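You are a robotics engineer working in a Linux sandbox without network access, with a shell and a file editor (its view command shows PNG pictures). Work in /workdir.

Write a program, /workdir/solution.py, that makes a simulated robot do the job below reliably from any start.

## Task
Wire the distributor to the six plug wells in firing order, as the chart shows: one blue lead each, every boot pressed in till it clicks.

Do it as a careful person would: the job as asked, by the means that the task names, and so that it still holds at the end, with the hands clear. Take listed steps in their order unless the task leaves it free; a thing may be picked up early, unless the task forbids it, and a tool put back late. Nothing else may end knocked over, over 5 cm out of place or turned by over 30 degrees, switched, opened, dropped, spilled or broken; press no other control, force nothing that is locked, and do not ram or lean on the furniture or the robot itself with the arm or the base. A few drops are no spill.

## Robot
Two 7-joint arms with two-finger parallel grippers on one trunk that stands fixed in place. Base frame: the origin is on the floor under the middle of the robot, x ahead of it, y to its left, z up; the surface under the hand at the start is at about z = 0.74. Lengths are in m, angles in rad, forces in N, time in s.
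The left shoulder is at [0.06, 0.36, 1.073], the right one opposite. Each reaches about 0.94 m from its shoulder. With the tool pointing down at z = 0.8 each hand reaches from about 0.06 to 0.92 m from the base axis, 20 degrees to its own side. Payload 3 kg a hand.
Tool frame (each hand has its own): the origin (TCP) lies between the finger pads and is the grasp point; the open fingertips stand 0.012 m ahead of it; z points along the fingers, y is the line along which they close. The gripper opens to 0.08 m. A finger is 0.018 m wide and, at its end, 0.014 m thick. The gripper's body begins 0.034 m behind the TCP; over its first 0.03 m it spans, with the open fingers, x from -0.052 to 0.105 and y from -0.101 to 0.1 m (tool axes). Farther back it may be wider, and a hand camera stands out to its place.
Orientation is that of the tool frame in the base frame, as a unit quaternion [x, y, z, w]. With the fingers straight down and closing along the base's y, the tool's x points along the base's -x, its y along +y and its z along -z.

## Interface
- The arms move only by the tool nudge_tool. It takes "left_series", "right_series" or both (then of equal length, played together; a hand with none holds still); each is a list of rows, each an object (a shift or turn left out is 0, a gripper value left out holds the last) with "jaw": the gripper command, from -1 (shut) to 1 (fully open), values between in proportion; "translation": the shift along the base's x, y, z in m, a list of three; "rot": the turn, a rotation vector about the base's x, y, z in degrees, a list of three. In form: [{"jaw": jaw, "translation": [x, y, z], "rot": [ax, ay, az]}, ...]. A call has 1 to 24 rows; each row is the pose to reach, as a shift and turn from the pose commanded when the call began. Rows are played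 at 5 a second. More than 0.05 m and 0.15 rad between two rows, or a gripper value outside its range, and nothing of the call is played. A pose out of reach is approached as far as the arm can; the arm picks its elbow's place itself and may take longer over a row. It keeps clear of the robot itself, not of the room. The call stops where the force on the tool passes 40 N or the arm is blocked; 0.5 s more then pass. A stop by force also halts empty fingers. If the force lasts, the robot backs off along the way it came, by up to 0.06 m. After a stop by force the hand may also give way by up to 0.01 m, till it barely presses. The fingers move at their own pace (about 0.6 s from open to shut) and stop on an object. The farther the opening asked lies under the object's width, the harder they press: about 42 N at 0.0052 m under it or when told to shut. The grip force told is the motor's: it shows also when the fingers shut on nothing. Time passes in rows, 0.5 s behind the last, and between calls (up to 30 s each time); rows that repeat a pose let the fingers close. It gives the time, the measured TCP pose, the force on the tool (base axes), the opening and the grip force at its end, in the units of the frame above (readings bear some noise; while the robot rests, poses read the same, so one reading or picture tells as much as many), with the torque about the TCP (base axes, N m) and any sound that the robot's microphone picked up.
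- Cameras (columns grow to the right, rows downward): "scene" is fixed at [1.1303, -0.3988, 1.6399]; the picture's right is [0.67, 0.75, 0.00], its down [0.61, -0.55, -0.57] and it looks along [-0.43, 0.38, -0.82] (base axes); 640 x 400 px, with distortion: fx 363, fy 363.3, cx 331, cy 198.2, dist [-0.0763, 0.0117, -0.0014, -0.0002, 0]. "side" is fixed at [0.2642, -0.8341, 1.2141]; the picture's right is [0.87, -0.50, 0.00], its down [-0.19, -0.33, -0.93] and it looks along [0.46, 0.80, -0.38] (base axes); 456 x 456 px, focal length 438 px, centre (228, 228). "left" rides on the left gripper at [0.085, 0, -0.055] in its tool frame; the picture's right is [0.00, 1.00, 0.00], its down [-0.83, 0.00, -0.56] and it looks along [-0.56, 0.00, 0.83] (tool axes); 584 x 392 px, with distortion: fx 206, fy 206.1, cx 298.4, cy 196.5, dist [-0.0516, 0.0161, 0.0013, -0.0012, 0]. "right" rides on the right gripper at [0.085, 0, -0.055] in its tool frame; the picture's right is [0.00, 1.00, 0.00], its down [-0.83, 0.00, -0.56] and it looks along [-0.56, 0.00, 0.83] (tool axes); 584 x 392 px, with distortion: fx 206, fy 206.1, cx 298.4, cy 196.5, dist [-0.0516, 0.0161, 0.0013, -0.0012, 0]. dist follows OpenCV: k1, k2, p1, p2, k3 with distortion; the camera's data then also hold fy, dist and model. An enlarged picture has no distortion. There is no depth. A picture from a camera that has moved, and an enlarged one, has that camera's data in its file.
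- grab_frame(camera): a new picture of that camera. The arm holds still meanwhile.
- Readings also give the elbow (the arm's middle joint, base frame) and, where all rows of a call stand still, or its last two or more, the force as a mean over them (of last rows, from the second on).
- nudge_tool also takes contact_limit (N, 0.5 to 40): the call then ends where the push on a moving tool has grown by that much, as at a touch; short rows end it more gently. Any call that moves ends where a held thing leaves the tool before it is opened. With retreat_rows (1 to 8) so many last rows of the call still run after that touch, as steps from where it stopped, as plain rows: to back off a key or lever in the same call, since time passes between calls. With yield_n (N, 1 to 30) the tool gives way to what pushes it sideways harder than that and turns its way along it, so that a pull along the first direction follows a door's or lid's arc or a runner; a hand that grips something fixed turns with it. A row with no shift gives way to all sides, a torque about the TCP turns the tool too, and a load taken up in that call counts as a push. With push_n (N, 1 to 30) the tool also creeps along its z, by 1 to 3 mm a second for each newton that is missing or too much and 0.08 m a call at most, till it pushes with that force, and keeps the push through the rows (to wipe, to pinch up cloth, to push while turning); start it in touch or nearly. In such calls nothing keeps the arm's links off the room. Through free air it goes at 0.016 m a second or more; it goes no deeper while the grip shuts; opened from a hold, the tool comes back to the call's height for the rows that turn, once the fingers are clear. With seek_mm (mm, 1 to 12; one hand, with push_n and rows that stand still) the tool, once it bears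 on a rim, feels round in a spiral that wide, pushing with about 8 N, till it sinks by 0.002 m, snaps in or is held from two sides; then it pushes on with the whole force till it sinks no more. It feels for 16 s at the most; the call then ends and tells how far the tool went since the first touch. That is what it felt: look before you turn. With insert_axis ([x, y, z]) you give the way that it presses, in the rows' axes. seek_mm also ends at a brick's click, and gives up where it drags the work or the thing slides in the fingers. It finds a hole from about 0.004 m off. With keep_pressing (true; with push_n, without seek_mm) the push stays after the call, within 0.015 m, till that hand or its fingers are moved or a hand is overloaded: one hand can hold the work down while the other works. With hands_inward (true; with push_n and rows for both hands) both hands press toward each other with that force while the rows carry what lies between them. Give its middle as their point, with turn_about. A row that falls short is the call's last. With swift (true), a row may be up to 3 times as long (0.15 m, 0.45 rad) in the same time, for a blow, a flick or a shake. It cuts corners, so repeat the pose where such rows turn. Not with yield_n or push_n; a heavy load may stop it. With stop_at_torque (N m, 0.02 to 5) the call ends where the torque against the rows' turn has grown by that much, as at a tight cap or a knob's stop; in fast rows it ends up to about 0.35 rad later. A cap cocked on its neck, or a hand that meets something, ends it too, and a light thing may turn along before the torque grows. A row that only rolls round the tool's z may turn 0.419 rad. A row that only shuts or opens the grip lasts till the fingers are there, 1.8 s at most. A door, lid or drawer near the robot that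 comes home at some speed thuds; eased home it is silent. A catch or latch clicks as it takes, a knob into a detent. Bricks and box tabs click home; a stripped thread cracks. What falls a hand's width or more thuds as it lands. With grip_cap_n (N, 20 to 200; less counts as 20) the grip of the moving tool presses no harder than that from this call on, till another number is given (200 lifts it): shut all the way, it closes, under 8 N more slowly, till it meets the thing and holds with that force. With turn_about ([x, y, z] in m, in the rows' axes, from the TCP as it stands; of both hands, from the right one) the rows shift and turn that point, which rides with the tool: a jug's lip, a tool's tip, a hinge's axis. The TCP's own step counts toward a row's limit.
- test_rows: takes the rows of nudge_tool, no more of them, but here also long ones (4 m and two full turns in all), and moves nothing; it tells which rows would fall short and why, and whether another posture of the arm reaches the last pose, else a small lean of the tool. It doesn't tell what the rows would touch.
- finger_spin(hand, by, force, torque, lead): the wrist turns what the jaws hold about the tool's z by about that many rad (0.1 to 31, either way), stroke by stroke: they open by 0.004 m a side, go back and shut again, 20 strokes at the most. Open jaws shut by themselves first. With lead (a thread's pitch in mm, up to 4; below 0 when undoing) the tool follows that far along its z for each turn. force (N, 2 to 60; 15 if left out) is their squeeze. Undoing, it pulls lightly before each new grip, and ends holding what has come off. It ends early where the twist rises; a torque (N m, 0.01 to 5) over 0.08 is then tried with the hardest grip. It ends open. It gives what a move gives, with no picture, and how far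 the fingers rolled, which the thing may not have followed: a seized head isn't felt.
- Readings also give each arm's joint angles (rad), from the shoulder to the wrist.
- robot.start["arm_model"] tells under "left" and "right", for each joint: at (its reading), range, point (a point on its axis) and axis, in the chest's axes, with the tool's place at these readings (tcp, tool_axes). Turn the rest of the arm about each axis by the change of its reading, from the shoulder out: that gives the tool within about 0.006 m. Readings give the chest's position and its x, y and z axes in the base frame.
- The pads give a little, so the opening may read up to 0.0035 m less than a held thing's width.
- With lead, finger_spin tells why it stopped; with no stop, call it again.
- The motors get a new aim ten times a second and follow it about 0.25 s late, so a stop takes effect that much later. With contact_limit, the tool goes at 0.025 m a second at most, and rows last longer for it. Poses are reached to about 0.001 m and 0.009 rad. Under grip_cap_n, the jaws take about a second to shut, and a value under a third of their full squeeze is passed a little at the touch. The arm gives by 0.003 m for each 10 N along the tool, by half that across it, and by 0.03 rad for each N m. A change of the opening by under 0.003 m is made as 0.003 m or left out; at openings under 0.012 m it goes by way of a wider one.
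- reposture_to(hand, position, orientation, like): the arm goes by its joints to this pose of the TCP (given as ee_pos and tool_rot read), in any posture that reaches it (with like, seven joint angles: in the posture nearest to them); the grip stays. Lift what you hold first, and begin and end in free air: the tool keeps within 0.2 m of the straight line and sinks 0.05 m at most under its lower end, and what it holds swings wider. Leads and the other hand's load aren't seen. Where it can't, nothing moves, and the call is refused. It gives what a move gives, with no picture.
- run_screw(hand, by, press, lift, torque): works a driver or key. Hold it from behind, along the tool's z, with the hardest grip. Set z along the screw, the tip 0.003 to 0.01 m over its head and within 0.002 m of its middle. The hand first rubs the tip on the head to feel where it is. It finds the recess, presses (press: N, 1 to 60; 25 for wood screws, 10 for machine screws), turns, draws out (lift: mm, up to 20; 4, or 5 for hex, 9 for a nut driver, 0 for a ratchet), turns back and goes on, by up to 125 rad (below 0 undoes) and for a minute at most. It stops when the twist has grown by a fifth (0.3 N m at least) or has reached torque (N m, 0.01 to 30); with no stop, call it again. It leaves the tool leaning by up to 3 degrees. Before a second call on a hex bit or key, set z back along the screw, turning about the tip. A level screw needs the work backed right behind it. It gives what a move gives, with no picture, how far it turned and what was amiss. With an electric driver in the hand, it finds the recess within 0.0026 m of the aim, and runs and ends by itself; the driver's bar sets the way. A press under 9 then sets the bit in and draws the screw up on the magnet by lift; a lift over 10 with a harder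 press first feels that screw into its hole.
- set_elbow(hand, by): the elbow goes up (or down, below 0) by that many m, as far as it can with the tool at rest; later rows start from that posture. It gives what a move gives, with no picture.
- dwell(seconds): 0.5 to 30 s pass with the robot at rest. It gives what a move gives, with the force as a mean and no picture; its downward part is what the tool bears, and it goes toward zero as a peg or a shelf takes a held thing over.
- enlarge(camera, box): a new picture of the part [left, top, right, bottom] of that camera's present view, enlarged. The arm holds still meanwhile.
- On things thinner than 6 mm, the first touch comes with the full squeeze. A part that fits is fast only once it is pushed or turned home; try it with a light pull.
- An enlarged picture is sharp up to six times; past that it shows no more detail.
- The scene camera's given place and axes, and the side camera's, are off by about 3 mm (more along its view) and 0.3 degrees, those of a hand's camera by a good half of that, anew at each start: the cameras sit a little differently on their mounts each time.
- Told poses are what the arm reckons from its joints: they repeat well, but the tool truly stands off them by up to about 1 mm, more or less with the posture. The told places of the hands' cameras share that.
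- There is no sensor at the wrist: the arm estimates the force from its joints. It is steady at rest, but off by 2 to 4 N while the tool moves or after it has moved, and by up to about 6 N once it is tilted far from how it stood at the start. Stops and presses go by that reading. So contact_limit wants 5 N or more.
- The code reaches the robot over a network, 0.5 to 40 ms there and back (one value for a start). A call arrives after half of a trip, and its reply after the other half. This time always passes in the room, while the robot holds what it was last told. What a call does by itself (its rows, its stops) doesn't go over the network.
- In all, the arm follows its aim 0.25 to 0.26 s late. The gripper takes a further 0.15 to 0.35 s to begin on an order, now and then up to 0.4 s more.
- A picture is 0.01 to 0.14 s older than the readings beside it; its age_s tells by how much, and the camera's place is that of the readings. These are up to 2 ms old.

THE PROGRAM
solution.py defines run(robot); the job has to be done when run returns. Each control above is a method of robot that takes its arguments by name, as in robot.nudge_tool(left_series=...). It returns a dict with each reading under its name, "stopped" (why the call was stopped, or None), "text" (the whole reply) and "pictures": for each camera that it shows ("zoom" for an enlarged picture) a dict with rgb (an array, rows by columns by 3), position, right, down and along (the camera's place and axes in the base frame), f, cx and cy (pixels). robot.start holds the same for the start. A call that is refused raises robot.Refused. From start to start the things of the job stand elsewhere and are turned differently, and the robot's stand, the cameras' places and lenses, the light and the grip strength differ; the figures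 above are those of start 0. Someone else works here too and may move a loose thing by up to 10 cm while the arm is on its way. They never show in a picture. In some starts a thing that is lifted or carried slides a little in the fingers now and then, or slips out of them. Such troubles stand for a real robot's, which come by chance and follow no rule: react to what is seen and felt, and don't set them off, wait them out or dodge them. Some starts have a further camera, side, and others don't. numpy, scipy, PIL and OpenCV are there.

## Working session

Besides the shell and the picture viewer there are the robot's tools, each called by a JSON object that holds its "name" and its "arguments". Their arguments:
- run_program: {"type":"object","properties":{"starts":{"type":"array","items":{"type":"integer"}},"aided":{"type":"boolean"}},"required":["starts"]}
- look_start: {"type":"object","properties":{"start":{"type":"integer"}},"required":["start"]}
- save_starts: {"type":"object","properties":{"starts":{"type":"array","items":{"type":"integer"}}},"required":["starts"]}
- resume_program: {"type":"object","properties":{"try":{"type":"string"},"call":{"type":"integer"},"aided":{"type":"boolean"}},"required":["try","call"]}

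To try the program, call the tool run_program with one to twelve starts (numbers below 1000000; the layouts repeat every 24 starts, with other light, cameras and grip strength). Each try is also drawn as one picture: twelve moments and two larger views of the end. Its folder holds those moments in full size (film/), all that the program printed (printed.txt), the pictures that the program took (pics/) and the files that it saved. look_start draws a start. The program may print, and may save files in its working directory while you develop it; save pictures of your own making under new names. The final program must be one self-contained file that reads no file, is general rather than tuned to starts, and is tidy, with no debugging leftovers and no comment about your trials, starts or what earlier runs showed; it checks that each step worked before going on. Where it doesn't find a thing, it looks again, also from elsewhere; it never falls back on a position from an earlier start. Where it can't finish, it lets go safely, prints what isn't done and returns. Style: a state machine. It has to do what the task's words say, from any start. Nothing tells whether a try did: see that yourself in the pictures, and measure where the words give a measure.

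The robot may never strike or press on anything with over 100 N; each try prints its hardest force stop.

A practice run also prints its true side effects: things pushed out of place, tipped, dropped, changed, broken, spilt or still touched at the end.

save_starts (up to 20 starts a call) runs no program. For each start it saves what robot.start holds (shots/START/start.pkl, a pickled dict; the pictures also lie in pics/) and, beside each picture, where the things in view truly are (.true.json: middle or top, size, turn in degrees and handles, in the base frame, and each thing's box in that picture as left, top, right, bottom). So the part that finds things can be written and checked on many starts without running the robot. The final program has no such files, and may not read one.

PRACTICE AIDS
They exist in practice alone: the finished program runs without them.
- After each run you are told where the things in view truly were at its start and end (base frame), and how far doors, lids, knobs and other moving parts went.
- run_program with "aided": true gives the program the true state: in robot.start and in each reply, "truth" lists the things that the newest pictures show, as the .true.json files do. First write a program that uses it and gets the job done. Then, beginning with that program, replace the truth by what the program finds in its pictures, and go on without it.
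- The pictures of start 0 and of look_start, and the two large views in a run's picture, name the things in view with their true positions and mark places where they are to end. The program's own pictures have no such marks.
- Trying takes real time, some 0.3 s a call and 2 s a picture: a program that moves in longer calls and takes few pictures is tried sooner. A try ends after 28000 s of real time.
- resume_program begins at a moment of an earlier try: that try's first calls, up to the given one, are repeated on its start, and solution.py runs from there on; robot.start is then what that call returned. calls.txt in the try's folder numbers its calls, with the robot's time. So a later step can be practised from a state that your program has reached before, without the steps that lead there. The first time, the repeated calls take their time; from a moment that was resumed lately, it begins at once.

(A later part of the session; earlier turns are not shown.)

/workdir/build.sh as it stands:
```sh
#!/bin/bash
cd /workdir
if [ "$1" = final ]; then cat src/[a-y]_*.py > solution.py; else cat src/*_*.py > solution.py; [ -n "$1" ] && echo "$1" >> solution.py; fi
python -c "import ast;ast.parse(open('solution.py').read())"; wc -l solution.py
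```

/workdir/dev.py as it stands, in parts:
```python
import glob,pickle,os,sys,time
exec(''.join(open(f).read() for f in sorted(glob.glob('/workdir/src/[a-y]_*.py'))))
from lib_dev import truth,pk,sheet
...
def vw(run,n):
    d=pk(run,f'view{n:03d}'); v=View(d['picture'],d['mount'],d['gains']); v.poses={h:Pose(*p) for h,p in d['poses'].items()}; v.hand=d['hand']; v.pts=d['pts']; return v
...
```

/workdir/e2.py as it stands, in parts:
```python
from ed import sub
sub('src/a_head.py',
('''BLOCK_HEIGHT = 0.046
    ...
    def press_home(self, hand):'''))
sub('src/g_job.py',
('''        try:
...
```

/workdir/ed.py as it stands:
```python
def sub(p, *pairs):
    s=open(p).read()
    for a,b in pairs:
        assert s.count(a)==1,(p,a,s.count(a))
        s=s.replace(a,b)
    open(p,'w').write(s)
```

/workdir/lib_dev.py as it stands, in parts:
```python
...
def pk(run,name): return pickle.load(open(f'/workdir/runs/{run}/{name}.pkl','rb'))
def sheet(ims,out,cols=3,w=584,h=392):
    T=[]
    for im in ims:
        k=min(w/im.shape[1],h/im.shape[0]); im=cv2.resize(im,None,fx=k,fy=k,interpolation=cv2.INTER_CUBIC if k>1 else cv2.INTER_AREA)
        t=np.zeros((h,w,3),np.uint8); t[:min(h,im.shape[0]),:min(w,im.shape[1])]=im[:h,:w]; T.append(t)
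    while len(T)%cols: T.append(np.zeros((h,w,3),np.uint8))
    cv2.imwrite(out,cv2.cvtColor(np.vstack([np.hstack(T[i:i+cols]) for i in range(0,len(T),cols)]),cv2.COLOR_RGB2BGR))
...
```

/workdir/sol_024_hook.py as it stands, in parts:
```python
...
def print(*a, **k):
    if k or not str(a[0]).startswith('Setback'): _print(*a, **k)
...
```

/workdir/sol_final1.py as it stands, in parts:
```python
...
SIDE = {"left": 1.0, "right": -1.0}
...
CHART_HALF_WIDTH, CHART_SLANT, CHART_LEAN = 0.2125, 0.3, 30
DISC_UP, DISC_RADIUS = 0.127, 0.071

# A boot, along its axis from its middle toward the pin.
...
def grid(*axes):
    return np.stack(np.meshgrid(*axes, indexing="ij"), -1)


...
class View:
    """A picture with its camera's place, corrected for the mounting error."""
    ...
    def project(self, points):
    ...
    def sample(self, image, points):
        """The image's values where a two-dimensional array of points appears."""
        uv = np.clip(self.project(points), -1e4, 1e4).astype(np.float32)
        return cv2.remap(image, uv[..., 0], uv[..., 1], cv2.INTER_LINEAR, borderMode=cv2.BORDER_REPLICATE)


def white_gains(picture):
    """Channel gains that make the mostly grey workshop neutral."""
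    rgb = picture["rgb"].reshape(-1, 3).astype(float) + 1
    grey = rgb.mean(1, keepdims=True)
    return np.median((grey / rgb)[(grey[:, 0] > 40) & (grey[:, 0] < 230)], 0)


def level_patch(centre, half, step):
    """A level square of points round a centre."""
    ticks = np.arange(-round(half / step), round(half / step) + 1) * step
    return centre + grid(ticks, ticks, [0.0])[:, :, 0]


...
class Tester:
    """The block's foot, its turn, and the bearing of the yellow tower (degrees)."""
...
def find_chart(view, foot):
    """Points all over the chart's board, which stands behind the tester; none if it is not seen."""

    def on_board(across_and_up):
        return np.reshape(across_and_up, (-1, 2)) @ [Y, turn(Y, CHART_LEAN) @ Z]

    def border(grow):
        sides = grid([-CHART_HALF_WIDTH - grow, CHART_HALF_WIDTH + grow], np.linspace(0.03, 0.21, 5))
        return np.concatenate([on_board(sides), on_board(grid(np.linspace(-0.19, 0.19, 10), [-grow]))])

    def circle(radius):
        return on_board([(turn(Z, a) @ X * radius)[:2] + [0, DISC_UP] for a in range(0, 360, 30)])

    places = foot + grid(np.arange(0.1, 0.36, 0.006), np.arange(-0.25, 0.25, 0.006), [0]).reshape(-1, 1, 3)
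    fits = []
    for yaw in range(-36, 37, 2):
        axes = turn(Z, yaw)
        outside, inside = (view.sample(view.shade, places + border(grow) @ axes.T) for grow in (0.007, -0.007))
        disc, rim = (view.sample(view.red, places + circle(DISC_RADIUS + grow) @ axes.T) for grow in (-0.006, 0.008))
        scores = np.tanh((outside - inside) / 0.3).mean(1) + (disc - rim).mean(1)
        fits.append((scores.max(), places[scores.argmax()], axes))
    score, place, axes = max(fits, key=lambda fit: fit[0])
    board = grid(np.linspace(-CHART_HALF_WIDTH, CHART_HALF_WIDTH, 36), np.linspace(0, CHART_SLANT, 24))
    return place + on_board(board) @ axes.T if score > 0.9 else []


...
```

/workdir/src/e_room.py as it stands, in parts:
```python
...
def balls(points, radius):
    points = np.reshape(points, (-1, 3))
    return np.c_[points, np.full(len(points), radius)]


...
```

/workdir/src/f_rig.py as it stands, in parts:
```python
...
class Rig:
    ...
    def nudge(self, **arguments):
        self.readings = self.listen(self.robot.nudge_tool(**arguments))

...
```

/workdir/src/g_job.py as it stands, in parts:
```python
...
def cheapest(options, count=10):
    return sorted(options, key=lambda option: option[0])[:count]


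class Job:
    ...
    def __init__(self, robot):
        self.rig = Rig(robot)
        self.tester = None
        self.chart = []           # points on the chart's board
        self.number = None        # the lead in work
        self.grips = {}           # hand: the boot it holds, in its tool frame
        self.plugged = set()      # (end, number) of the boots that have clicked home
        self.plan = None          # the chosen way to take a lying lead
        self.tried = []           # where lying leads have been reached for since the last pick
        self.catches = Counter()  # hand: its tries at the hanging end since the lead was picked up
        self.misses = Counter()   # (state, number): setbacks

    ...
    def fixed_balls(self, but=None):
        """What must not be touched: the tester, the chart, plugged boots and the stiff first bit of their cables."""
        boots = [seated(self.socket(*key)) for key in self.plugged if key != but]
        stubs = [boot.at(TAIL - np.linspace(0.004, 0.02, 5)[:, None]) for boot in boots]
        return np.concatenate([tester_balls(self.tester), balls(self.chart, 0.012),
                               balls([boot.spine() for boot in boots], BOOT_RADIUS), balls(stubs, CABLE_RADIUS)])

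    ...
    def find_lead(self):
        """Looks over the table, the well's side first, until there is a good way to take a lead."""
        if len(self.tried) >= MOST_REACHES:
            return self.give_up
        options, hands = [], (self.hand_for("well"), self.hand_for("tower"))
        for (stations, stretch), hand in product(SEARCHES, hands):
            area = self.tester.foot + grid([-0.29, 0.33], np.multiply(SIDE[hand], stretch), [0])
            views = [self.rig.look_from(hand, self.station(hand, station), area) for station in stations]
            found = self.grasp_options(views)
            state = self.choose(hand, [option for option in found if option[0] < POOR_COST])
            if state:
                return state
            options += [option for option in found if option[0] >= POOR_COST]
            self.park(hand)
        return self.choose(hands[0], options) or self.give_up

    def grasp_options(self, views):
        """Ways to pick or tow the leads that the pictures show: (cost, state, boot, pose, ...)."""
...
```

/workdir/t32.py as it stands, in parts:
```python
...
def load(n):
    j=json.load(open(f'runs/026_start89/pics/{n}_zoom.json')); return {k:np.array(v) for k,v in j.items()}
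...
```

```bash
cd /workdir && cp -r src src_v4 && ls src && python3 - <<'E'
from ed import sub
import glob
def where(text):
    fs=[f for f in glob.glob('src/[a-y]_*.py') if text in open(f).read()]
    assert len(fs)==1,(text,fs); return fs[0]
a='''DISC_UP, DISC_RADIUS = 0.127, 0.071
'''
sub(where(a),(a,a+'''
# The label printer, a dark box beyond the leads, and how far its label sticks out toward the robot.
PRINTER_HALF, LABEL_OVERHANG = np.array([0.05, 0.055, 0.035]), 0.035
'''))
a='''    return place + on_board(board) @ axes.T if score > 0.9 else []
'''
sub(where(a),(a,a+'''

def find_printer(views, tester, side):
    """Points all over the printer, if its dark outline shows on this side of the tester; else none."""
    cube = grid(*[np.linspace(-1, 1, 9)] * 3).reshape(-1, 3)
    faces = np.sum(np.abs(cube) == 1, 1)
    places = level_patch(tester.foot + np.array([0, 0.5 * side, PRINTER_HALF[2]]), 0.21, 0.006).reshape(-1, 1, 3)
    inside, outside = (places + cube[faces > 1] * (PRINTER_HALF + grow) @ tester.axes.T for grow in (-0.005, 0.005))
    scores = np.mean([np.tanh((view.sample(view.shade, inside) - view.sample(view.shade, outside)) / 0.3).mean(1)
                      for view in views], 0)
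    label = cube[cube[:, 2] == 1] * PRINTER_HALF * [1, 0.6, 1] - LABEL_OVERHANG * X
    shell = np.concatenate([cube[faces > 0] * PRINTER_HALF, label])
    global DBG; DBG = scores.max(), places[scores.argmax(), 0] - tester.foot
    return places[scores.argmax()] + shell @ tester.axes.T if scores.max() > 0.3 else []
'''))
E
cat > t33.py <<'E'
from dev import *
import re
for run in sorted(glob.glob('runs/025_*'))+sorted(glob.glob('runs/024_*')):
    run=run[5:]; L=open(f'runs/{run}/log.txt').read().split('== ')
    out=[]
    for blk in L:
        if not blk.startswith('find_lead'): continue
        call=int(re.search(r'call (\d+)',blk).group(1)); T=Tester(*pk(run,f'state{call:03d}')['tester'])
        looks=re.findall(r'look (\d+) (\w+)',blk)[:2]
        V=[vw(run,int(n)) for n,_ in looks]; t=time.time()
        find_printer(V,T,SIDE[looks[0][1]]); out.append(f'{looks[0][1][0]} {DBG[0]:.2f} {DBG[1][0]:.3f},{DBG[1][1]:.3f}')
        if len(out)==4: break
    print(run,' | '.join(out),'%.2fs'%(time.time()-t))
E
python3 t33.py
```

```text
a_head.py
b_view.py
c_block.py
d_boot.py
e_room.py
f_rig.py
g_job.py
z_debug.pyTraceback (most recent call last):
  File "/workdir/t33.py", line 11, in <module>
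    find_printer(V,T,SIDE[looks[0][1]]); out.append(f'{looks[0][1][0]} {DBG[0]:.2f} {DBG[1][0]:.3f},{DBG[1][1]:.3f}')
                                                                        ^^^
NameError: name 'DBG' is not defined
```

```bash
cd /workdir && sed -i 's/^import re/import re, dev/; s/DBG\[/dev.DBG[/g' t33.py && python3 t33.py
```

```text
025_start76 r 0.32 0.018,-0.500 | l 0.30 -0.042,0.476 | r 0.33 0.012,-0.500 | l 0.30 -0.042,0.482 0.08s
025_start77 r 0.30 0.018,-0.500 | l 0.27 -0.042,0.476 | r 0.29 0.018,-0.500 | l 0.28 -0.042,0.476 0.07s
025_start78 r 0.30 0.018,-0.500 | l 0.31 -0.042,0.482 | r 0.31 0.018,-0.500 | l 0.32 -0.042,0.476 0.07s
025_start79 r 0.29 0.036,-0.458 | l 0.30 0.030,0.488 | l 0.29 0.030,0.488 | r 0.30 0.036,-0.458 0.09s
025_start80 r 0.34 0.090,-0.500 | l 0.33 -0.042,0.476 | r 0.34 0.084,-0.500 | l 0.33 -0.042,0.476 0.06s
025_start81 r 0.32 0.018,-0.500 | l 0.27 0.096,0.644 | r 0.33 0.018,-0.500 | l 0.28 0.108,0.644 0.05s
025_start82 r 0.33 0.024,-0.500 | l 0.28 0.108,0.644 | r 0.32 0.024,-0.500 | l 0.28 -0.048,0.476 0.06s
025_start83 r 0.34 0.006,-0.500 | l 0.27 -0.042,0.482 | r 0.34 0.018,-0.500 | l 0.28 -0.042,0.476 0.05s
025_start84 r 0.34 0.018,-0.500 | l 0.31 -0.042,0.476 | r 0.34 0.018,-0.500 | l 0.30 -0.042,0.476 0.06s
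025_start85 r 0.34 0.018,-0.500 | l 0.34 -0.042,0.476 | r 0.36 0.018,-0.500 | l 0.34 -0.042,0.476 0.05s
025_start86 r 0.29 0.060,-0.500 | l 0.28 0.030,0.476 | r 0.30 0.090,-0.500 | l 0.26 -0.042,0.482 0.06s
025_start87 r 0.32 0.018,-0.500 | l 0.28 -0.042,0.482 | r 0.32 0.018,-0.500 | l 0.28 -0.042,0.482 0.06s
024_start52 r 0.32 0.018,-0.500 | r 0.31 0.018,-0.500 | l 0.30 -0.042,0.476 | l 0.30 -0.042,0.476 0.08s
024_start66 r 0.29 0.024,-0.500 | r 0.29 0.084,-0.500 | l 0.28 -0.156,0.290 | l 0.26 0.030,0.476 0.09s
024_start67 r 0.33 0.090,-0.500 | r 0.31 0.024,-0.500 | r 0.33 0.090,-0.500 | r 0.31 0.024,-0.500 0.08s
024_start68 r 0.33 0.012,-0.500 | r 0.32 0.012,-0.500 | l 0.33 -0.042,0.476 | l 0.32 -0.042,0.476 0.07s
024_start70 r 0.30 0.072,-0.500 | l 0.29 -0.042,0.482 | r 0.30 0.084,-0.500 | r 0.30 0.084,-0.500 0.07s
024_start71 r 0.33 0.042,-0.452 | l 0.32 -0.042,0.476 | l 0.30 -0.042,0.476 | r 0.33 0.036,-0.452 0.07s
024_start72 r 0.29 0.018,-0.500 | l 0.29 -0.042,0.476 | r 0.30 0.084,-0.500 | l 0.30 -0.042,0.476 0.06s
024_start73 r 0.31 0.090,-0.500 | l 0.29 -0.048,0.476 | r 0.32 0.084,-0.500 | r 0.31 0.084,-0.500 0.05s
024_start74 r 0.28 0.018,-0.500 | l 0.31 -0.042,0.476 | l 0.29 -0.042,0.476 | l 0.29 -0.042,0.476 0.06s
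024_start75 r 0.32 0.024,-0.500 | r 0.31 0.024,-0.500 | l 0.29 -0.048,0.476 | l 0.29 -0.048,0.476 0.06s
```

```bash
cd /workdir && python3 - <<'E'
s=open('src/c_block.py').read()
i=s.index('def find_printer')
s=s[:i]+'''def find_printer(views, tester, side):
    """Points all over the printer, if its dark outline shows on this side of the tester; else none."""
    cube = grid(*[np.linspace(-1, 1, 9)] * 3).reshape(-1, 3)
    faces = np.abs(cube) == 1
    edges = cube[faces.sum(1) == 2]
    outward = np.trunc(edges)
    places = level_patch(tester.foot + np.array([0, 0.5 * side, PRINTER_HALF[2]]), 0.21, 0.005).reshape(-1, 1, 3)
    points, scores = places + edges * PRINTER_HALF @ tester.axes.T, 0
    for view in views:
        on_outline = np.sum((view.position - points) @ tester.axes * outward > 0, -1) == 1
        inside, outside = (view.sample(view.shade, points + grow * outward @ tester.axes.T) for grow in (-0.005, 0.005))
        scores = scores + np.average(np.tanh((inside - outside) / 0.2), 1, on_outline) / len(views)
    label = cube[cube[:, 2] == 1] * PRINTER_HALF * [1, 0.6, 1] - LABEL_OVERHANG * X
    shell = np.concatenate([cube[faces.any(1)] * PRINTER_HALF, label])
    global DBG; DBG = scores.max(), places[scores.argmax(), 0] - tester.foot
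    return places[scores.argmax()] + shell @ tester.axes.T if scores.max() > 0.3 else []
'''
open('src/c_block.py','w').write(s)
E
tail -c 300 src_v4/c_block.py | cat -A | tail -4; head -c 100 src/d_boot.py | cat -A | head -4; python3 t33.py
```

```text
    board = grid(np.linspace(-CHART_HALF_WIDTH, CHART_HALF_WIDTH, 36), np.linspace(0, CHART_SLANT, 24))$
    return place + on_board(board) @ axes.T if score > 0.9 else []$
$
$
# ---------------------------------------------------------------- boots$
$
class Boot:$
    """A boot'025_start76 r 0.49 0.015,-0.500 | l 0.46 0.095,0.645 | r 0.50 0.010,-0.500 | l 0.46 0.095,0.645 0.12s
025_start77 r 0.52 0.055,-0.420 | l 0.46 0.085,0.640 | r 0.51 0.020,-0.505 | l 0.47 0.085,0.640 0.13s
025_start78 r 0.50 0.020,-0.500 | l 0.51 0.095,0.645 | r 0.50 0.020,-0.500 | l 0.48 0.095,0.645 0.12s
025_start79 r 0.51 0.025,-0.450 | l 0.49 0.085,0.640 | l 0.49 0.030,0.490 | r 0.52 0.025,-0.450 0.11s
025_start80 r 0.48 0.020,-0.505 | l 0.46 0.095,0.640 | r 0.49 0.020,-0.500 | l 0.48 -0.055,0.485 0.10s
025_start81 r 0.49 0.020,-0.500 | l 0.52 0.095,0.645 | r 0.51 0.020,-0.500 | l 0.51 0.095,0.645 0.11s
025_start82 r 0.48 0.010,-0.500 | l 0.47 0.030,0.490 | r 0.48 0.020,-0.505 | l 0.46 0.030,0.490 0.10s
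025_start83 r 0.54 0.020,-0.500 | l 0.46 0.095,0.645 | r 0.53 0.020,-0.500 | l 0.46 -0.065,0.480 0.12s
025_start84 r 0.52 0.020,-0.505 | l 0.45 0.095,0.640 | r 0.49 0.020,-0.505 | l 0.48 0.030,0.475 0.18s
025_start85 r 0.52 0.020,-0.505 | l 0.49 0.095,0.645 | r 0.53 0.020,-0.505 | l 0.50 0.095,0.640 0.15s
025_start86 r 0.43 0.190,-0.585 | l 0.47 0.095,0.645 | r 0.46 0.075,-0.505 | l 0.46 0.095,0.645 0.13s
025_start87 r 0.50 0.020,-0.500 | l 0.45 0.095,0.645 | r 0.49 0.020,-0.500 | l 0.48 0.095,0.645 0.14s
024_start52 r 0.49 0.100,-0.435 | r 0.48 0.020,-0.500 | l 0.47 0.095,0.640 | l 0.46 0.095,0.645 0.15s
024_start66 r 0.46 -0.195,-0.405 | r 0.46 0.040,-0.510 | l 0.47 -0.060,0.485 | l 0.50 0.035,0.480 0.13s
024_start67 r 0.49 0.010,-0.500 | r 0.50 0.020,-0.500 | r 0.50 0.020,-0.500 | r 0.49 0.020,-0.500 0.15s
024_start68 r 0.51 0.020,-0.505 | r 0.52 0.020,-0.505 | l 0.52 0.095,0.645 | l 0.51 0.095,0.645 0.13s
024_start70 r 0.48 0.020,-0.505 | l 0.49 0.095,0.645 | r 0.49 0.020,-0.505 | r 0.48 0.020,-0.505 0.13s
024_start71 r 0.61 0.035,-0.450 | l 0.45 0.095,0.640 | l 0.44 0.095,0.640 | r 0.62 0.035,-0.450 0.14s
024_start72 r 0.49 0.020,-0.505 | l 0.50 0.095,0.640 | r 0.49 0.020,-0.505 | l 0.47 0.085,0.640 0.15s
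024_start73 r 0.45 0.020,-0.500 | l 0.48 0.090,0.640 | r 0.45 0.010,-0.505 | r 0.45 0.075,-0.500 0.12s
024_start74 r 0.42 0.020,-0.500 | l 0.46 0.035,0.475 | l 0.45 0.035,0.490 | l 0.44 0.095,0.645 0.13s
024_start75 r 0.47 0.010,-0.500 | r 0.48 0.020,-0.500 | l 0.44 0.095,0.645 | l 0.44 0.035,0.485 0.12s
```

```bash
cd /workdir && cat > t34.py <<'E'
from dev import *
import re, dev
ims=[]
for run in ('025_start76','025_start79','025_start86'):
    L=open(f'runs/{run}/log.txt').read().split('== ')
    blk=[b for b in L if b.startswith('find_lead')][0]
    call=int(re.search(r'call (\d+)',blk).group(1)); T=Tester(*pk(run,f'state{call:03d}')['tester'])
    looks=re.findall(r'look (\d+) (\w+)',blk)[:2]
    V=[vw(run,int(n)) for n,_ in looks]; P=find_printer(V,T,SIDE[looks[0][1]])
    for v in V:
        im=v.picture['rgb'].copy()
        for p in v.project(P[::3]): cv2.circle(im,(int(p[0]),int(p[1])),0,(0,255,0),-1)
        ims.append(im)
sheet(ims,'v/pr2.png',cols=2)
E
python3 t34.py
```

```text
(no output)
```

View /workdir/v/pr2.png

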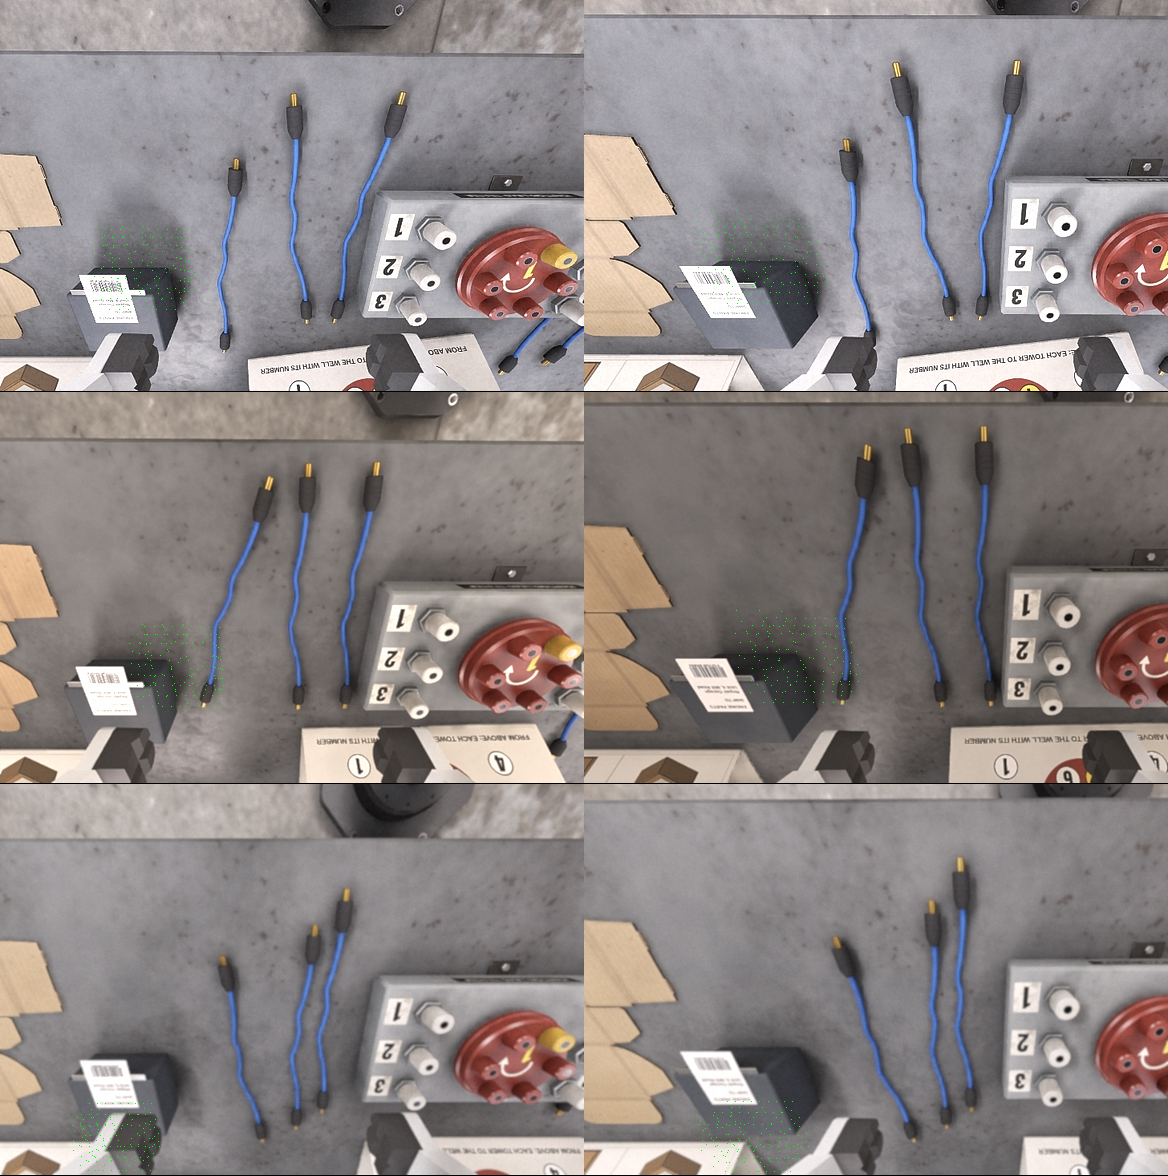

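```bash
cd /workdir && python3 - <<'E'
from ed import sub
s=open('src/c_block.py').read()
i=s.index('def find_printer')
s=s[:i]+'''def find_printer(views, tester, side):
    """Points all over the printer, if its white label shows on this side of the tester; else none."""
    cube = grid(*[np.linspace(-1, 1, 9)] * 3).reshape(-1, 3)
    top = cube[cube[:, 2] == 1]
    rim = top[np.abs(top[:, :2]).max(1) == 1]
    places = level_patch(tester.foot + np.array([0, 0.55 * side, LABEL_HEIGHT]), 0.24, 0.004).reshape(-1, 1, 3)
    inside, outside = (places + rim * [*LABEL_HALF + grow, 0] @ tester.axes.T for grow in (-0.005, 0.005))
    scores = np.mean([np.tanh((view.sample(view.shade, outside) - view.sample(view.shade, inside)) / 0.4).mean(1)
                      for view in views], 0)
    box = cube[np.abs(cube).max(1) == 1] * PRINTER_HALF + PRINTER_FROM_LABEL
    shell = np.concatenate([box, top * [*LABEL_HALF, 0]])
    global DBG; DBG = scores.max(), places[scores.argmax(), 0] - tester.foot
    return places[scores.argmax()] + shell @ tester.axes.T if scores.max() > 0.65 else []


'''
open('src/c_block.py','w').write(s)
sub('src/a_head.py',('''# The label printer, a dark box beyond the leads, and how far its label sticks out toward the robot.
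PRINTER_HALF, LABEL_OVERHANG = np.array([0.05, 0.055, 0.035]), 0.035
''','''# The printer that stands beyond the leads, and the label that sticks out of its top.
LABEL_HALF, LABEL_HEIGHT = np.array([0.04, 0.03]), 0.075
PRINTER_HALF, PRINTER_FROM_LABEL = np.array([0.05, 0.055, 0.035]), np.array([0.045, 0.0, -0.04])
'''))
E
python3 t33.py; python3 t34.py
```

```text
025_start76 r 0.89 0.040,-0.542 | l 0.38 0.160,0.586 | r 0.90 0.040,-0.542 | l 0.37 0.160,0.582 0.08s
025_start77 r 0.96 0.040,-0.542 | l 0.38 0.164,0.582 | r 0.96 0.040,-0.542 | l 0.37 0.180,0.586 0.07s
025_start78 r 0.97 0.036,-0.542 | l 0.42 0.184,0.626 | r 0.97 0.036,-0.542 | l 0.44 0.192,0.758 0.06s
025_start79 r 0.96 0.040,-0.542 | l 0.43 0.184,0.626 | l 0.42 0.184,0.626 | r 0.96 0.036,-0.542 0.06s
025_start80 r 0.95 0.036,-0.542 | l 0.41 0.180,0.610 | r 0.95 0.036,-0.538 | l 0.40 0.180,0.610 0.07s
025_start81 r 0.96 0.036,-0.542 | l 0.42 0.164,0.586 | r 0.96 0.036,-0.538 | l 0.41 0.164,0.586 0.07s
025_start82 r 0.93 0.040,-0.542 | l 0.40 0.160,0.586 | r 0.93 0.040,-0.542 | l 0.41 0.164,0.586 0.06s
025_start83 r 0.96 0.040,-0.542 | l 0.43 0.188,0.626 | r 0.96 0.040,-0.538 | l 0.42 0.188,0.626 0.06s
025_start84 r 0.93 0.036,-0.542 | l 0.43 0.164,0.586 | r 0.93 0.036,-0.542 | l 0.43 0.164,0.586 0.07s
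025_start85 r 0.94 0.036,-0.542 | l 0.46 0.164,0.586 | r 0.94 0.036,-0.542 | l 0.45 0.164,0.586 0.08s
025_start86 r 0.95 0.040,-0.542 | l 0.41 0.184,0.630 | r 0.96 0.040,-0.542 | l 0.40 0.184,0.630 0.07s
025_start87 r 0.93 0.036,-0.542 | l 0.38 0.160,0.586 | r 0.93 0.036,-0.542 | l 0.38 0.160,0.586 0.07s
024_start52 r 0.95 0.036,-0.538 | r 0.95 0.036,-0.542 | l 0.40 0.164,0.586 | l 0.42 0.000,0.710 0.08s
024_start66 r 0.96 0.040,-0.542 | r 0.96 0.040,-0.542 | l 0.42 0.180,0.754 | l 0.42 0.180,0.754 0.06s
024_start67 r 0.97 0.040,-0.542 | r 0.97 0.040,-0.538 | r 0.97 0.040,-0.538 | r 0.97 0.040,-0.542 0.07s
024_start68 r 0.95 0.040,-0.542 | r 0.95 0.040,-0.542 | l 0.42 0.164,0.586 | l 0.42 0.164,0.586 0.07s
024_start70 r 0.96 0.040,-0.542 | l 0.39 0.164,0.586 | r 0.96 0.040,-0.542 | r 0.96 0.040,-0.542 0.06s
024_start71 r 0.94 0.036,-0.538 | l 0.39 0.188,0.758 | l 0.39 0.188,0.758 | r 0.94 0.036,-0.538 0.07s
024_start72 r 0.95 0.036,-0.542 | l 0.41 0.164,0.582 | r 0.96 0.036,-0.542 | l 0.42 0.000,0.706 0.07s
024_start73 r 0.96 0.040,-0.542 | l 0.40 0.184,0.758 | r 0.96 0.040,-0.542 | r 0.96 0.040,-0.542 0.06s
024_start74 r 0.97 0.036,-0.538 | l 0.43 0.192,0.626 | l 0.43 0.188,0.626 | l 0.43 0.188,0.626 0.07s
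024_start75 r 0.96 0.040,-0.538 | r 0.96 0.040,-0.538 | l 0.42 0.184,0.766 | l 0.42 0.184,0.766 0.07s
```

View /workdir/v/pr2.png

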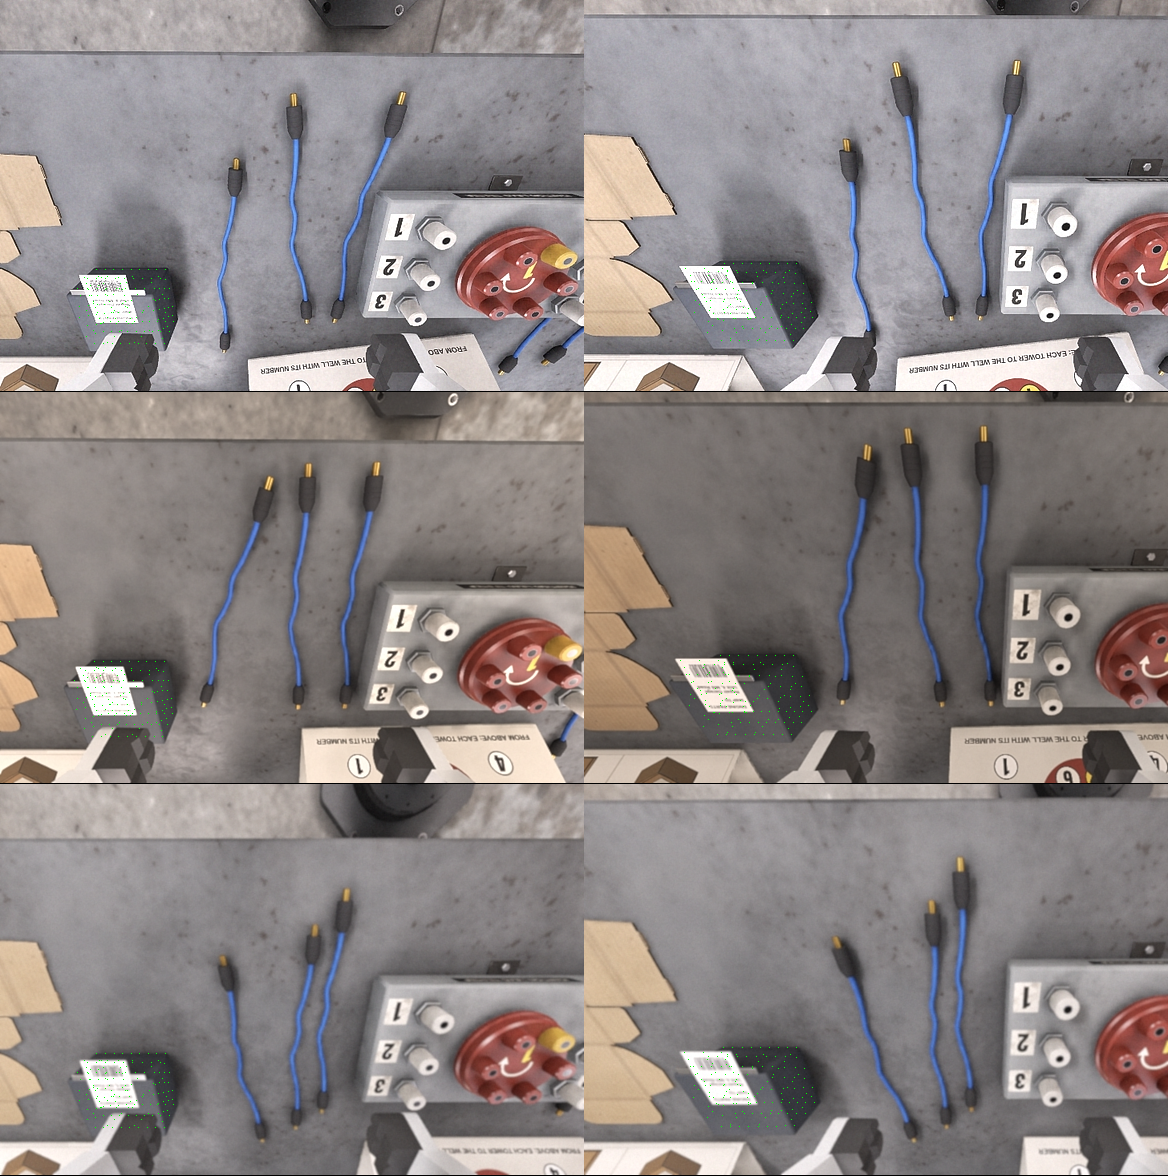

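```bash
cd /workdir && python3 - <<'E'
from ed import sub
sub('src/c_block.py',("    global DBG; DBG = scores.max(), places[scores.argmax(), 0] - tester.foot\n",""))
sub('src/g_job.py',
("""        self.chart = []           # points on the chart's board
""","""        self.chart = []           # points on the chart's board
        self.printer = []         # points on the label printer
"""),
('''"""What must not be touched: the tester, the chart, plugged boots and the stiff first bit of their cables."""''',
 '''"""What must not be touched: tester, chart, printer, plugged boots and the stiff first bit of their cables."""'''),
("balls(self.chart, 0.012),\n","balls(self.chart, 0.012), balls(self.printer, 0.008),\n"),
("""            found = self.grasp_options(views)
""","""            if not len(self.printer):
                self.printer = find_printer(views, self.tester, SIDE[hand])
            found = self.grasp_options(views)
"""))
E
cat > t35.py <<'E'
from dev import *
import re, json
from multiprocessing import Pool
class J(Job):
    def __init__(s): s.chart=[]; s.plugged=set(); s.printer=[]; s.tried=[]
def show(o): return 'none' if not o else '%s %.1f %s'%(o[0][1].__name__,o[0][0],o[0][3].position.round(3))
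def one(run):
    out=[]; n=0
    for blk in open(f'runs/{run}/log.txt').read().split('== '):
        if not blk.startswith('find_lead'): continue
        looks=re.findall(r'look (\d+) (\w+)',blk)[:2]
        if not looks or looks[0][1]!='right': continue
        call=int(re.search(r'call (\d+)',blk).group(1)); d=pk(run,f'state{call:03d}')
        j=J(); j.tester=Tester(*d['tester']); j.chart=d['chart']; j.plugged=d['plugged']
        V=[vw(run,int(k)) for k,_ in looks]
        a=show(cheapest(j.grasp_options(V))); j.printer=find_printer(V,j.tester,-1); b=show(cheapest(j.grasp_options(V))); n+=1
        if a!=b or not len(j.printer): out.append(f'  {run} {call}: {a} -> {b} printer {len(j.printer)}')
    return n,out
if __name__=='__main__':
    runs=[r[5:] for r in sorted(glob.glob('runs/025_*')+glob.glob('runs/024_*'))]
    R=Pool(4).map(one,runs); print(sum(n for n,_ in R),'searches'); [print(l) for _,o in R for l in o]
    j=J(); j.tester=Tester([0.53,-0.02,0.74],0,150); V=[]
    for n in (271,273):
        f=f'runs/026_start89/pics/{n}_zoom'; p={k:np.array(v) for k,v in json.load(open(f+'.json')).items()}; p['rgb']=cv2.imread(f+'.png')[...,::-1].copy(); V.append(View(p,gains=white_gains(p)))
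    a=show(cheapest(j.grasp_options(V))); j.printer=find_printer(V,j.tester,-1); print('89:',a,'->',show(cheapest(j.grasp_options(V))))
E
time python3 t35.py
```

```text
93 searches
  024_start67 17: pick 0.1 [ 0.494 -0.42   0.757] -> pick 0.5 [ 0.331 -0.213  0.757] printer 467
  024_start67 30: pick 0.1 [ 0.494 -0.42   0.757] -> pick 0.5 [ 0.331 -0.213  0.757] printer 467
  024_start67 48: pick 0.1 [ 0.494 -0.419  0.757] -> pick 1.6 [ 0.492 -0.417  0.758] printer 467
  024_start67 61: pick 0.1 [ 0.493 -0.419  0.757] -> pick 1.0 [ 0.493 -0.418  0.758] printer 467
89: pick 0.5 [ 0.499 -0.477  0.757] -> pick 1.5 [ 0.498 -0.476  0.757]
real	0m55.882s
user	1m46.542s
sys	0m2.499s
```

```bash
cd /workdir && ./build.sh final && diff sol_final1.py solution.py; awk 'length>125' solution.py | wc -l; awk 'length>125' sol_final1.py | wc -l
```

```text
1288 solution.py
39a40,43
> # The printer that stands beyond the leads, and the label that sticks out of its top.
> LABEL_HALF, LABEL_HEIGHT = np.array([0.04, 0.03]), 0.075
> PRINTER_HALF, PRINTER_FROM_LABEL = np.array([0.05, 0.055, 0.035]), np.array([0.045, 0.0, -0.04])
> 
315a320,333
> def find_printer(views, tester, side):
>     """Points all over the printer, if its white label shows on this side of the tester; else none."""
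>     cube = grid(*[np.linspace(-1, 1, 9)] * 3).reshape(-1, 3)
>     top = cube[cube[:, 2] == 1]
>     rim = top[np.abs(top[:, :2]).max(1) == 1]
>     places = level_patch(tester.foot + np.array([0, 0.55 * side, LABEL_HEIGHT]), 0.24, 0.004).reshape(-1, 1, 3)
>     inside, outside = (places + rim * [*LABEL_HALF + grow, 0] @ tester.axes.T for grow in (-0.005, 0.005))
>     scores = np.mean([np.tanh((view.sample(view.shade, outside) - view.sample(view.shade, inside)) / 0.4).mean(1)
>                       for view in views], 0)
>     box = cube[np.abs(cube).max(1) == 1] * PRINTER_HALF + PRINTER_FROM_LABEL
>     shell = np.concatenate([box, top * [*LABEL_HALF, 0]])
>     return places[scores.argmax()] + shell @ tester.axes.T if scores.max() > 0.65 else []
> 
> 
807a826
>         self.printer = []         # points on the label printer
863c882
<         """What must not be touched: the tester, the chart, plugged boots and the stiff first bit of their cables."""
---
>         """What must not be touched: tester, chart, printer, plugged boots and the stiff first bit of their cables."""
866c885
<         return np.concatenate([tester_balls(self.tester), balls(self.chart, 0.012),
---
>         return np.concatenate([tester_balls(self.tester), balls(self.chart, 0.012), balls(self.printer, 0.008),
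1023a1043,1044
>             if not len(self.printer):
>                 self.printer = find_printer(views, self.tester, SIDE[hand])
0
0
```

{"name": "run_program", "arguments": {"starts": [89,67]}}

```text
start 89: the program ran to its end; ended at 500 s after 324 calls; force stops 0; side effects: none; picture: runs/027_start89/film.png
truly, at the start (base frame, m): ignition lead middle [0.568, -0.33, 0.75]; lead boot middle [0.484, -0.454, 0.749], turned 147.0 degrees; lead boot middle [0.678, -0.23, 0.749], turned 131.0 degrees; ignition lead middle [0.62, -0.318, 0.745]; lead boot middle [0.469, -0.315, 0.749], turned -90.0 degrees; lead boot middle [0.77, -0.307, 0.749], turned -88.0 degrees; ignition lead middle [0.54, -0.383, 0.745]; lead boot middle [0.393, -0.419, 0.749], turned -74.0 degrees; lead boot middle [0.682, -0.335, 0.749], turned -74.0 degrees; ignition lead middle [0.51, 0.208, 0.745]; lead boot middle [0.359, 0.194, 0.749], turned -89.0 degrees; lead boot middle [0.66, 0.215, 0.749], turned -84.0 degrees; ignition lead middle [0.485, 0.256, 0.745]; lead boot middle [0.335, 0.244, 0.749], turned -88.0 degrees; lead boot middle [0.636, 0.257, 0.749], turned -88.0 degrees; ignition lead middle [0.485, 0.365, 0.745]
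truly, at the end (base frame, m): ignition lead middle [0.55, -0.352, 0.748]; lead boot middle [0.7, -0.371, 0.75], turned -102.0 degrees; lead boot middle [0.402, -0.324, 0.749], turned -96.0 degrees; ignition lead middle [0.562, -0.068, 0.923]; lead boot middle [0.53, -0.138, 0.842], turned 1.0 degrees; lead boot middle [0.569, 0.002, 0.854], turned 55.0 degrees; ignition lead middle [0.567, -0.099, 0.929]; lead boot middle [0.59, -0.138, 0.842], turned 1.0 degrees; lead boot middle [0.53, -0.066, 0.854], turned 55.0 degrees; ignition lead middle [0.552, 0.026, 0.919]; lead boot middle [0.59, 0.098, 0.842], turned -175.0 degrees; lead boot middle [0.491, -0.042, 0.854], turned 120.0 degrees; ignition lead middle [0.561, 0.028, 0.919]; lead boot middle [0.53, 0.099, 0.842], turned 179.0 degrees; lead boot middle [0.569, -0.043, 0.854], turned 114.0 degrees; ignition lead middle [0.506, 0.066, 0.929]
Setback in pick: stopped in row 5 (right hand): the held thing left the tool; the commanded pose is now the measured one
Setback in present: the arm fell short
Setback in present: the arm fell short
Setback in present: the arm fell short
Setback in present: the arm fell short
Setback in present: the arm fell short
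Setback in present: the arm fell short
Setback in present: the arm fell short
Setback in present: the arm fell short
Setback in present: the arm fell short
Setback in present: the arm fell short
Setback in present: the arm fell short
Setback in present: the arm fell short
Setback in present: the arm fell short
Setback in present: the arm fell short
Setback in present: the arm fell short
Setback in present: the arm fell short
Setback in present: the arm fell short
Setback in present: the arm fell short
Setback in present: the arm fell short
Setback in present: the arm fell short
Setback in present: the arm fell short
Setback in present: the arm fell short
Setback in present: the arm fell short
Setback in present: the arm fell short
Setback in present: the arm fell short
Setback in present: the arm fell short
Setback in present: the arm fell short
Setback in present: the arm fell short
Setback in present: the arm fell short
Not plugged: tower 1, well 1

start 67: the program ran to its end; ended at 499 s after 311 calls; force stops 0; side effects: none; picture: runs/027_start67/film.png
truly, at the start (base frame, m): ignition lead middle [0.551, -0.249, 0.745]; lead boot middle [0.401, -0.236, 0.749], turned -92.0 degrees; lead boot middle [0.702, -0.25, 0.749], turned -93.0 degrees; ignition lead middle [0.473, -0.223, 0.745]; lead boot middle [0.323, -0.213, 0.749], turned -91.0 degrees; lead boot middle [0.624, -0.22, 0.749], turned -91.0 degrees; ignition lead middle [0.627, -0.372, 0.745]; lead boot middle [0.485, -0.423, 0.749], turned -68.0 degrees; lead boot middle [0.764, -0.31, 0.749], turned -68.0 degrees; ignition lead middle [0.53, 0.209, 0.745]; lead boot middle [0.381, 0.191, 0.749], turned -85.0 degrees; lead boot middle [0.681, 0.215, 0.749], turned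 -85.0 degrees; ignition lead middle [0.537, 0.274, 0.745]; lead boot middle [0.387, 0.259, 0.749], turned -86.0 degrees; lead boot middle [0.688, 0.278, 0.749], turned -86.0 degrees; ignition lead middle [0.471, 0.338, 0.745]
truly, at the end (base frame, m): ignition lead middle [0.488, -0.068, 0.924]; lead boot middle [0.47, -0.139, 0.842], turned 0.0 degrees; lead boot middle [0.49, 0.002, 0.854], turned 60.0 degrees; ignition lead middle [0.562, -0.07, 0.922]; lead boot middle [0.53, -0.138, 0.842], turned -1.0 degrees; lead boot middle [0.57, 0.002, 0.854], turned 45.0 degrees; ignition lead middle [0.567, -0.099, 0.929]; lead boot middle [0.59, -0.139, 0.842], turned 0.0 degrees; lead boot middle [0.53, -0.066, 0.854], turned 56.0 degrees; ignition lead middle [0.552, 0.025, 0.919]; lead boot middle [0.59, 0.097, 0.842], turned -179.0 degrees; lead boot middle [0.491, -0.042, 0.854], turned 125.0 degrees; ignition lead middle [0.505, 0.065, 0.929]; lead boot middle [0.47, 0.098, 0.842], turned -180.0 degrees; lead boot middle [0.529, 0.026, 0.854], turned 126.0 degrees; ignition lead middle [0.561, 0.028, 0.919]
All six leads are plugged in.
```

View /workdir/runs/027_start89/film.png

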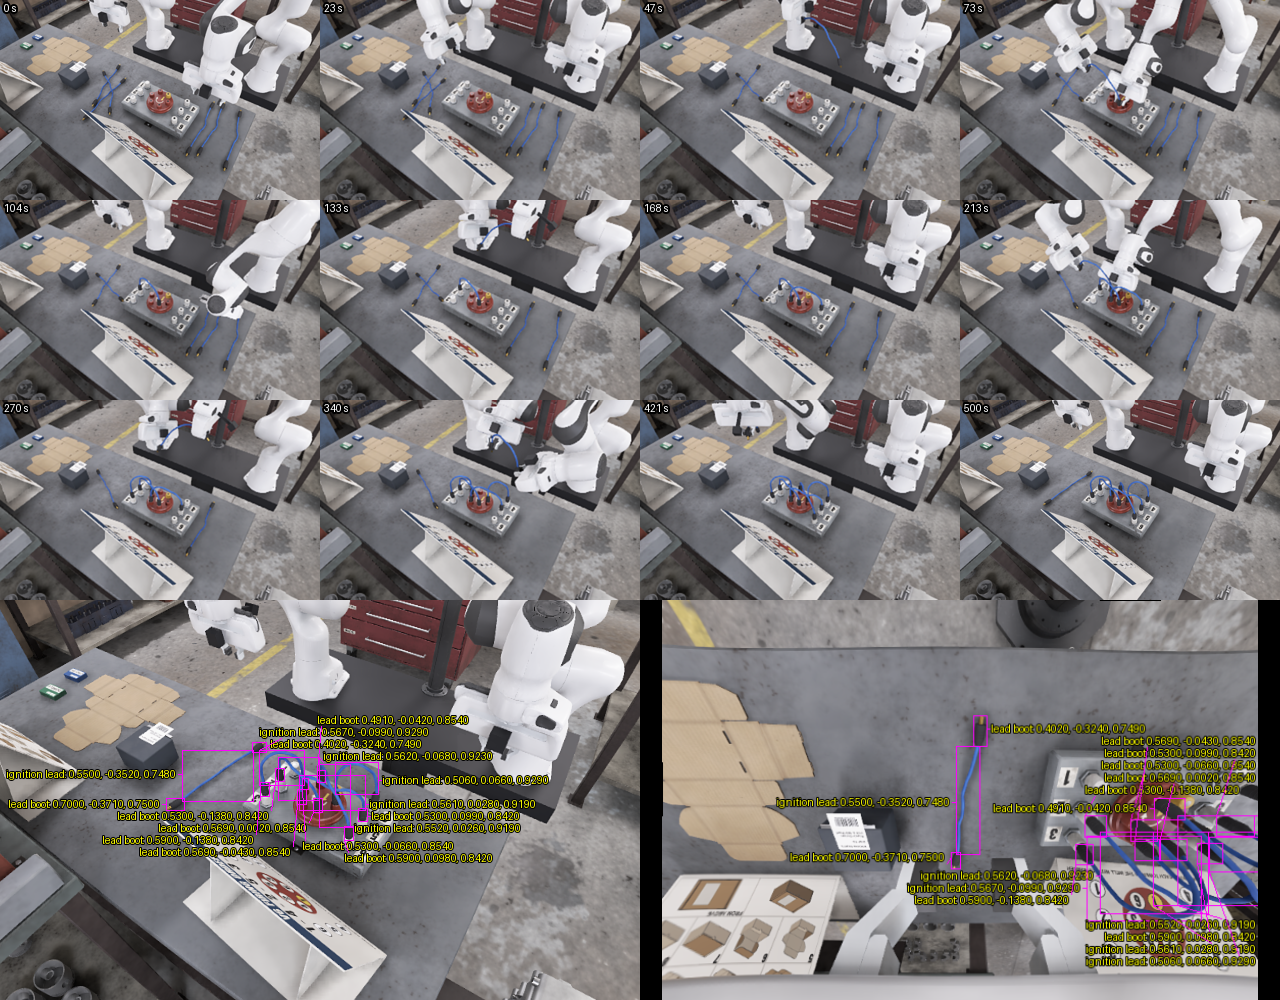

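```bash
cd /workdir && sed -n 232,324p runs/027_start89/calls.txt | sed 's/nudge_tool/n/' | tr '\n' ';'; ls runs/027_start89/pics/*.png | tail -12; grep -l "SETBACK.*fell short" runs/02[0-5]*/log.txt | while read f; do grep -B30 "SETBACK.*fell short" $f | grep -e "^==" -e "SETBACK.*fell short" | grep -B1 SETBACK | grep "^==" | awk -v f=$f '{print f, $2}' | sort | uniq -c; done
```

```text
232 371.0 s n;233 372.2 s n;234 372.2 s enlarge;235 373.7 s n;236 373.8 s enlarge;237 374.2 s test_rows;238 379.5 s n;239 379.5 s enlarge;240 381.5 s n;241 384.2 s n;242 385.8 s n;243 387.3 s n;244 388.6 s dwell;245 390.1 s n;246 391.9 s n;247 396.6 s n;248 397.7 s n;249 397.8 s enlarge;250 399.3 s n;251 399.4 s enlarge;252 399.9 s test_rows;253 403.2 s n;254 406.6 s n;255 406.6 s enlarge;256 408.5 s n;257 411.3 s n;258 412.8 s n;259 417.4 s n;260 419.2 s n;261 420.6 s dwell;262 421.3 s n;263 422.6 s dwell;264 423.4 s n;265 424.7 s dwell;266 425.4 s n;267 426.8 s dwell;268 427.5 s n;269 428.8 s dwell;270 429.6 s n;271 430.9 s dwell;272 431.6 s n;273 432.9 s dwell;274 433.7 s n;275 435.0 s dwell;276 435.8 s n;277 437.1 s dwell;278 437.8 s n;279 439.2 s dwell;280 439.9 s n;281 441.2 s dwell;282 442.0 s n;283 443.3 s dwell;284 444.0 s n;285 445.4 s dwell;286 446.1 s n;287 447.4 s dwell;288 448.2 s n;289 449.5 s dwell;290 450.2 s n;291 451.6 s dwell;292 452.3 s n;293 453.6 s dwell;294 454.4 s n;295 455.7 s dwell;296 456.4 s n;297 457.8 s dwell;298 458.5 s n;299 459.8 s dwell;300 460.6 s n;301 461.9 s dwell;302 462.6 s n;303 463.9 s dwell;304 464.7 s n;305 466.0 s dwell;306 466.8 s n;307 468.1 s dwell;308 468.8 s n;309 470.2 s dwell;310 470.9 s n;311 472.2 s dwell;312 473.0 s n;313 474.3 s dwell;314 475.0 s n;315 476.4 s dwell;316 477.1 s n;317 478.4 s dwell;318 482.6 s n;319 486.7 s n;320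 488.8 s n;321 490.2 s n;322 491.9 s n;323 495.0 s n;324 500.0 s reposture_to;runs/027_start89/pics/249_zoom.png
runs/027_start89/pics/250_zoom.png
runs/027_start89/pics/251_zoom.png
runs/027_start89/pics/254_zoom.png
runs/027_start89/pics/260_zoom.png
runs/027_start89/pics/263_zoom.png
runs/027_start89/pics/271_zoom.png
runs/027_start89/pics/273_zoom.png
runs/027_start89/pics/277_zoom.png
runs/027_start89/pics/287_zoom.png
runs/027_start89/pics/289_zoom.png
runs/027_start89/pics/294_zoom.png
      3 runs/020_start55/log.txt plug_tower
      3 runs/020_start55/log.txt recover
     20 runs/023_start52/log.txt recover
      1 runs/023_start52/log.txt tow
      1 runs/023_start66/log.txt recover
     20 runs/023_start67/log.txt recover
      1 runs/023_start67/log.txt tow
```

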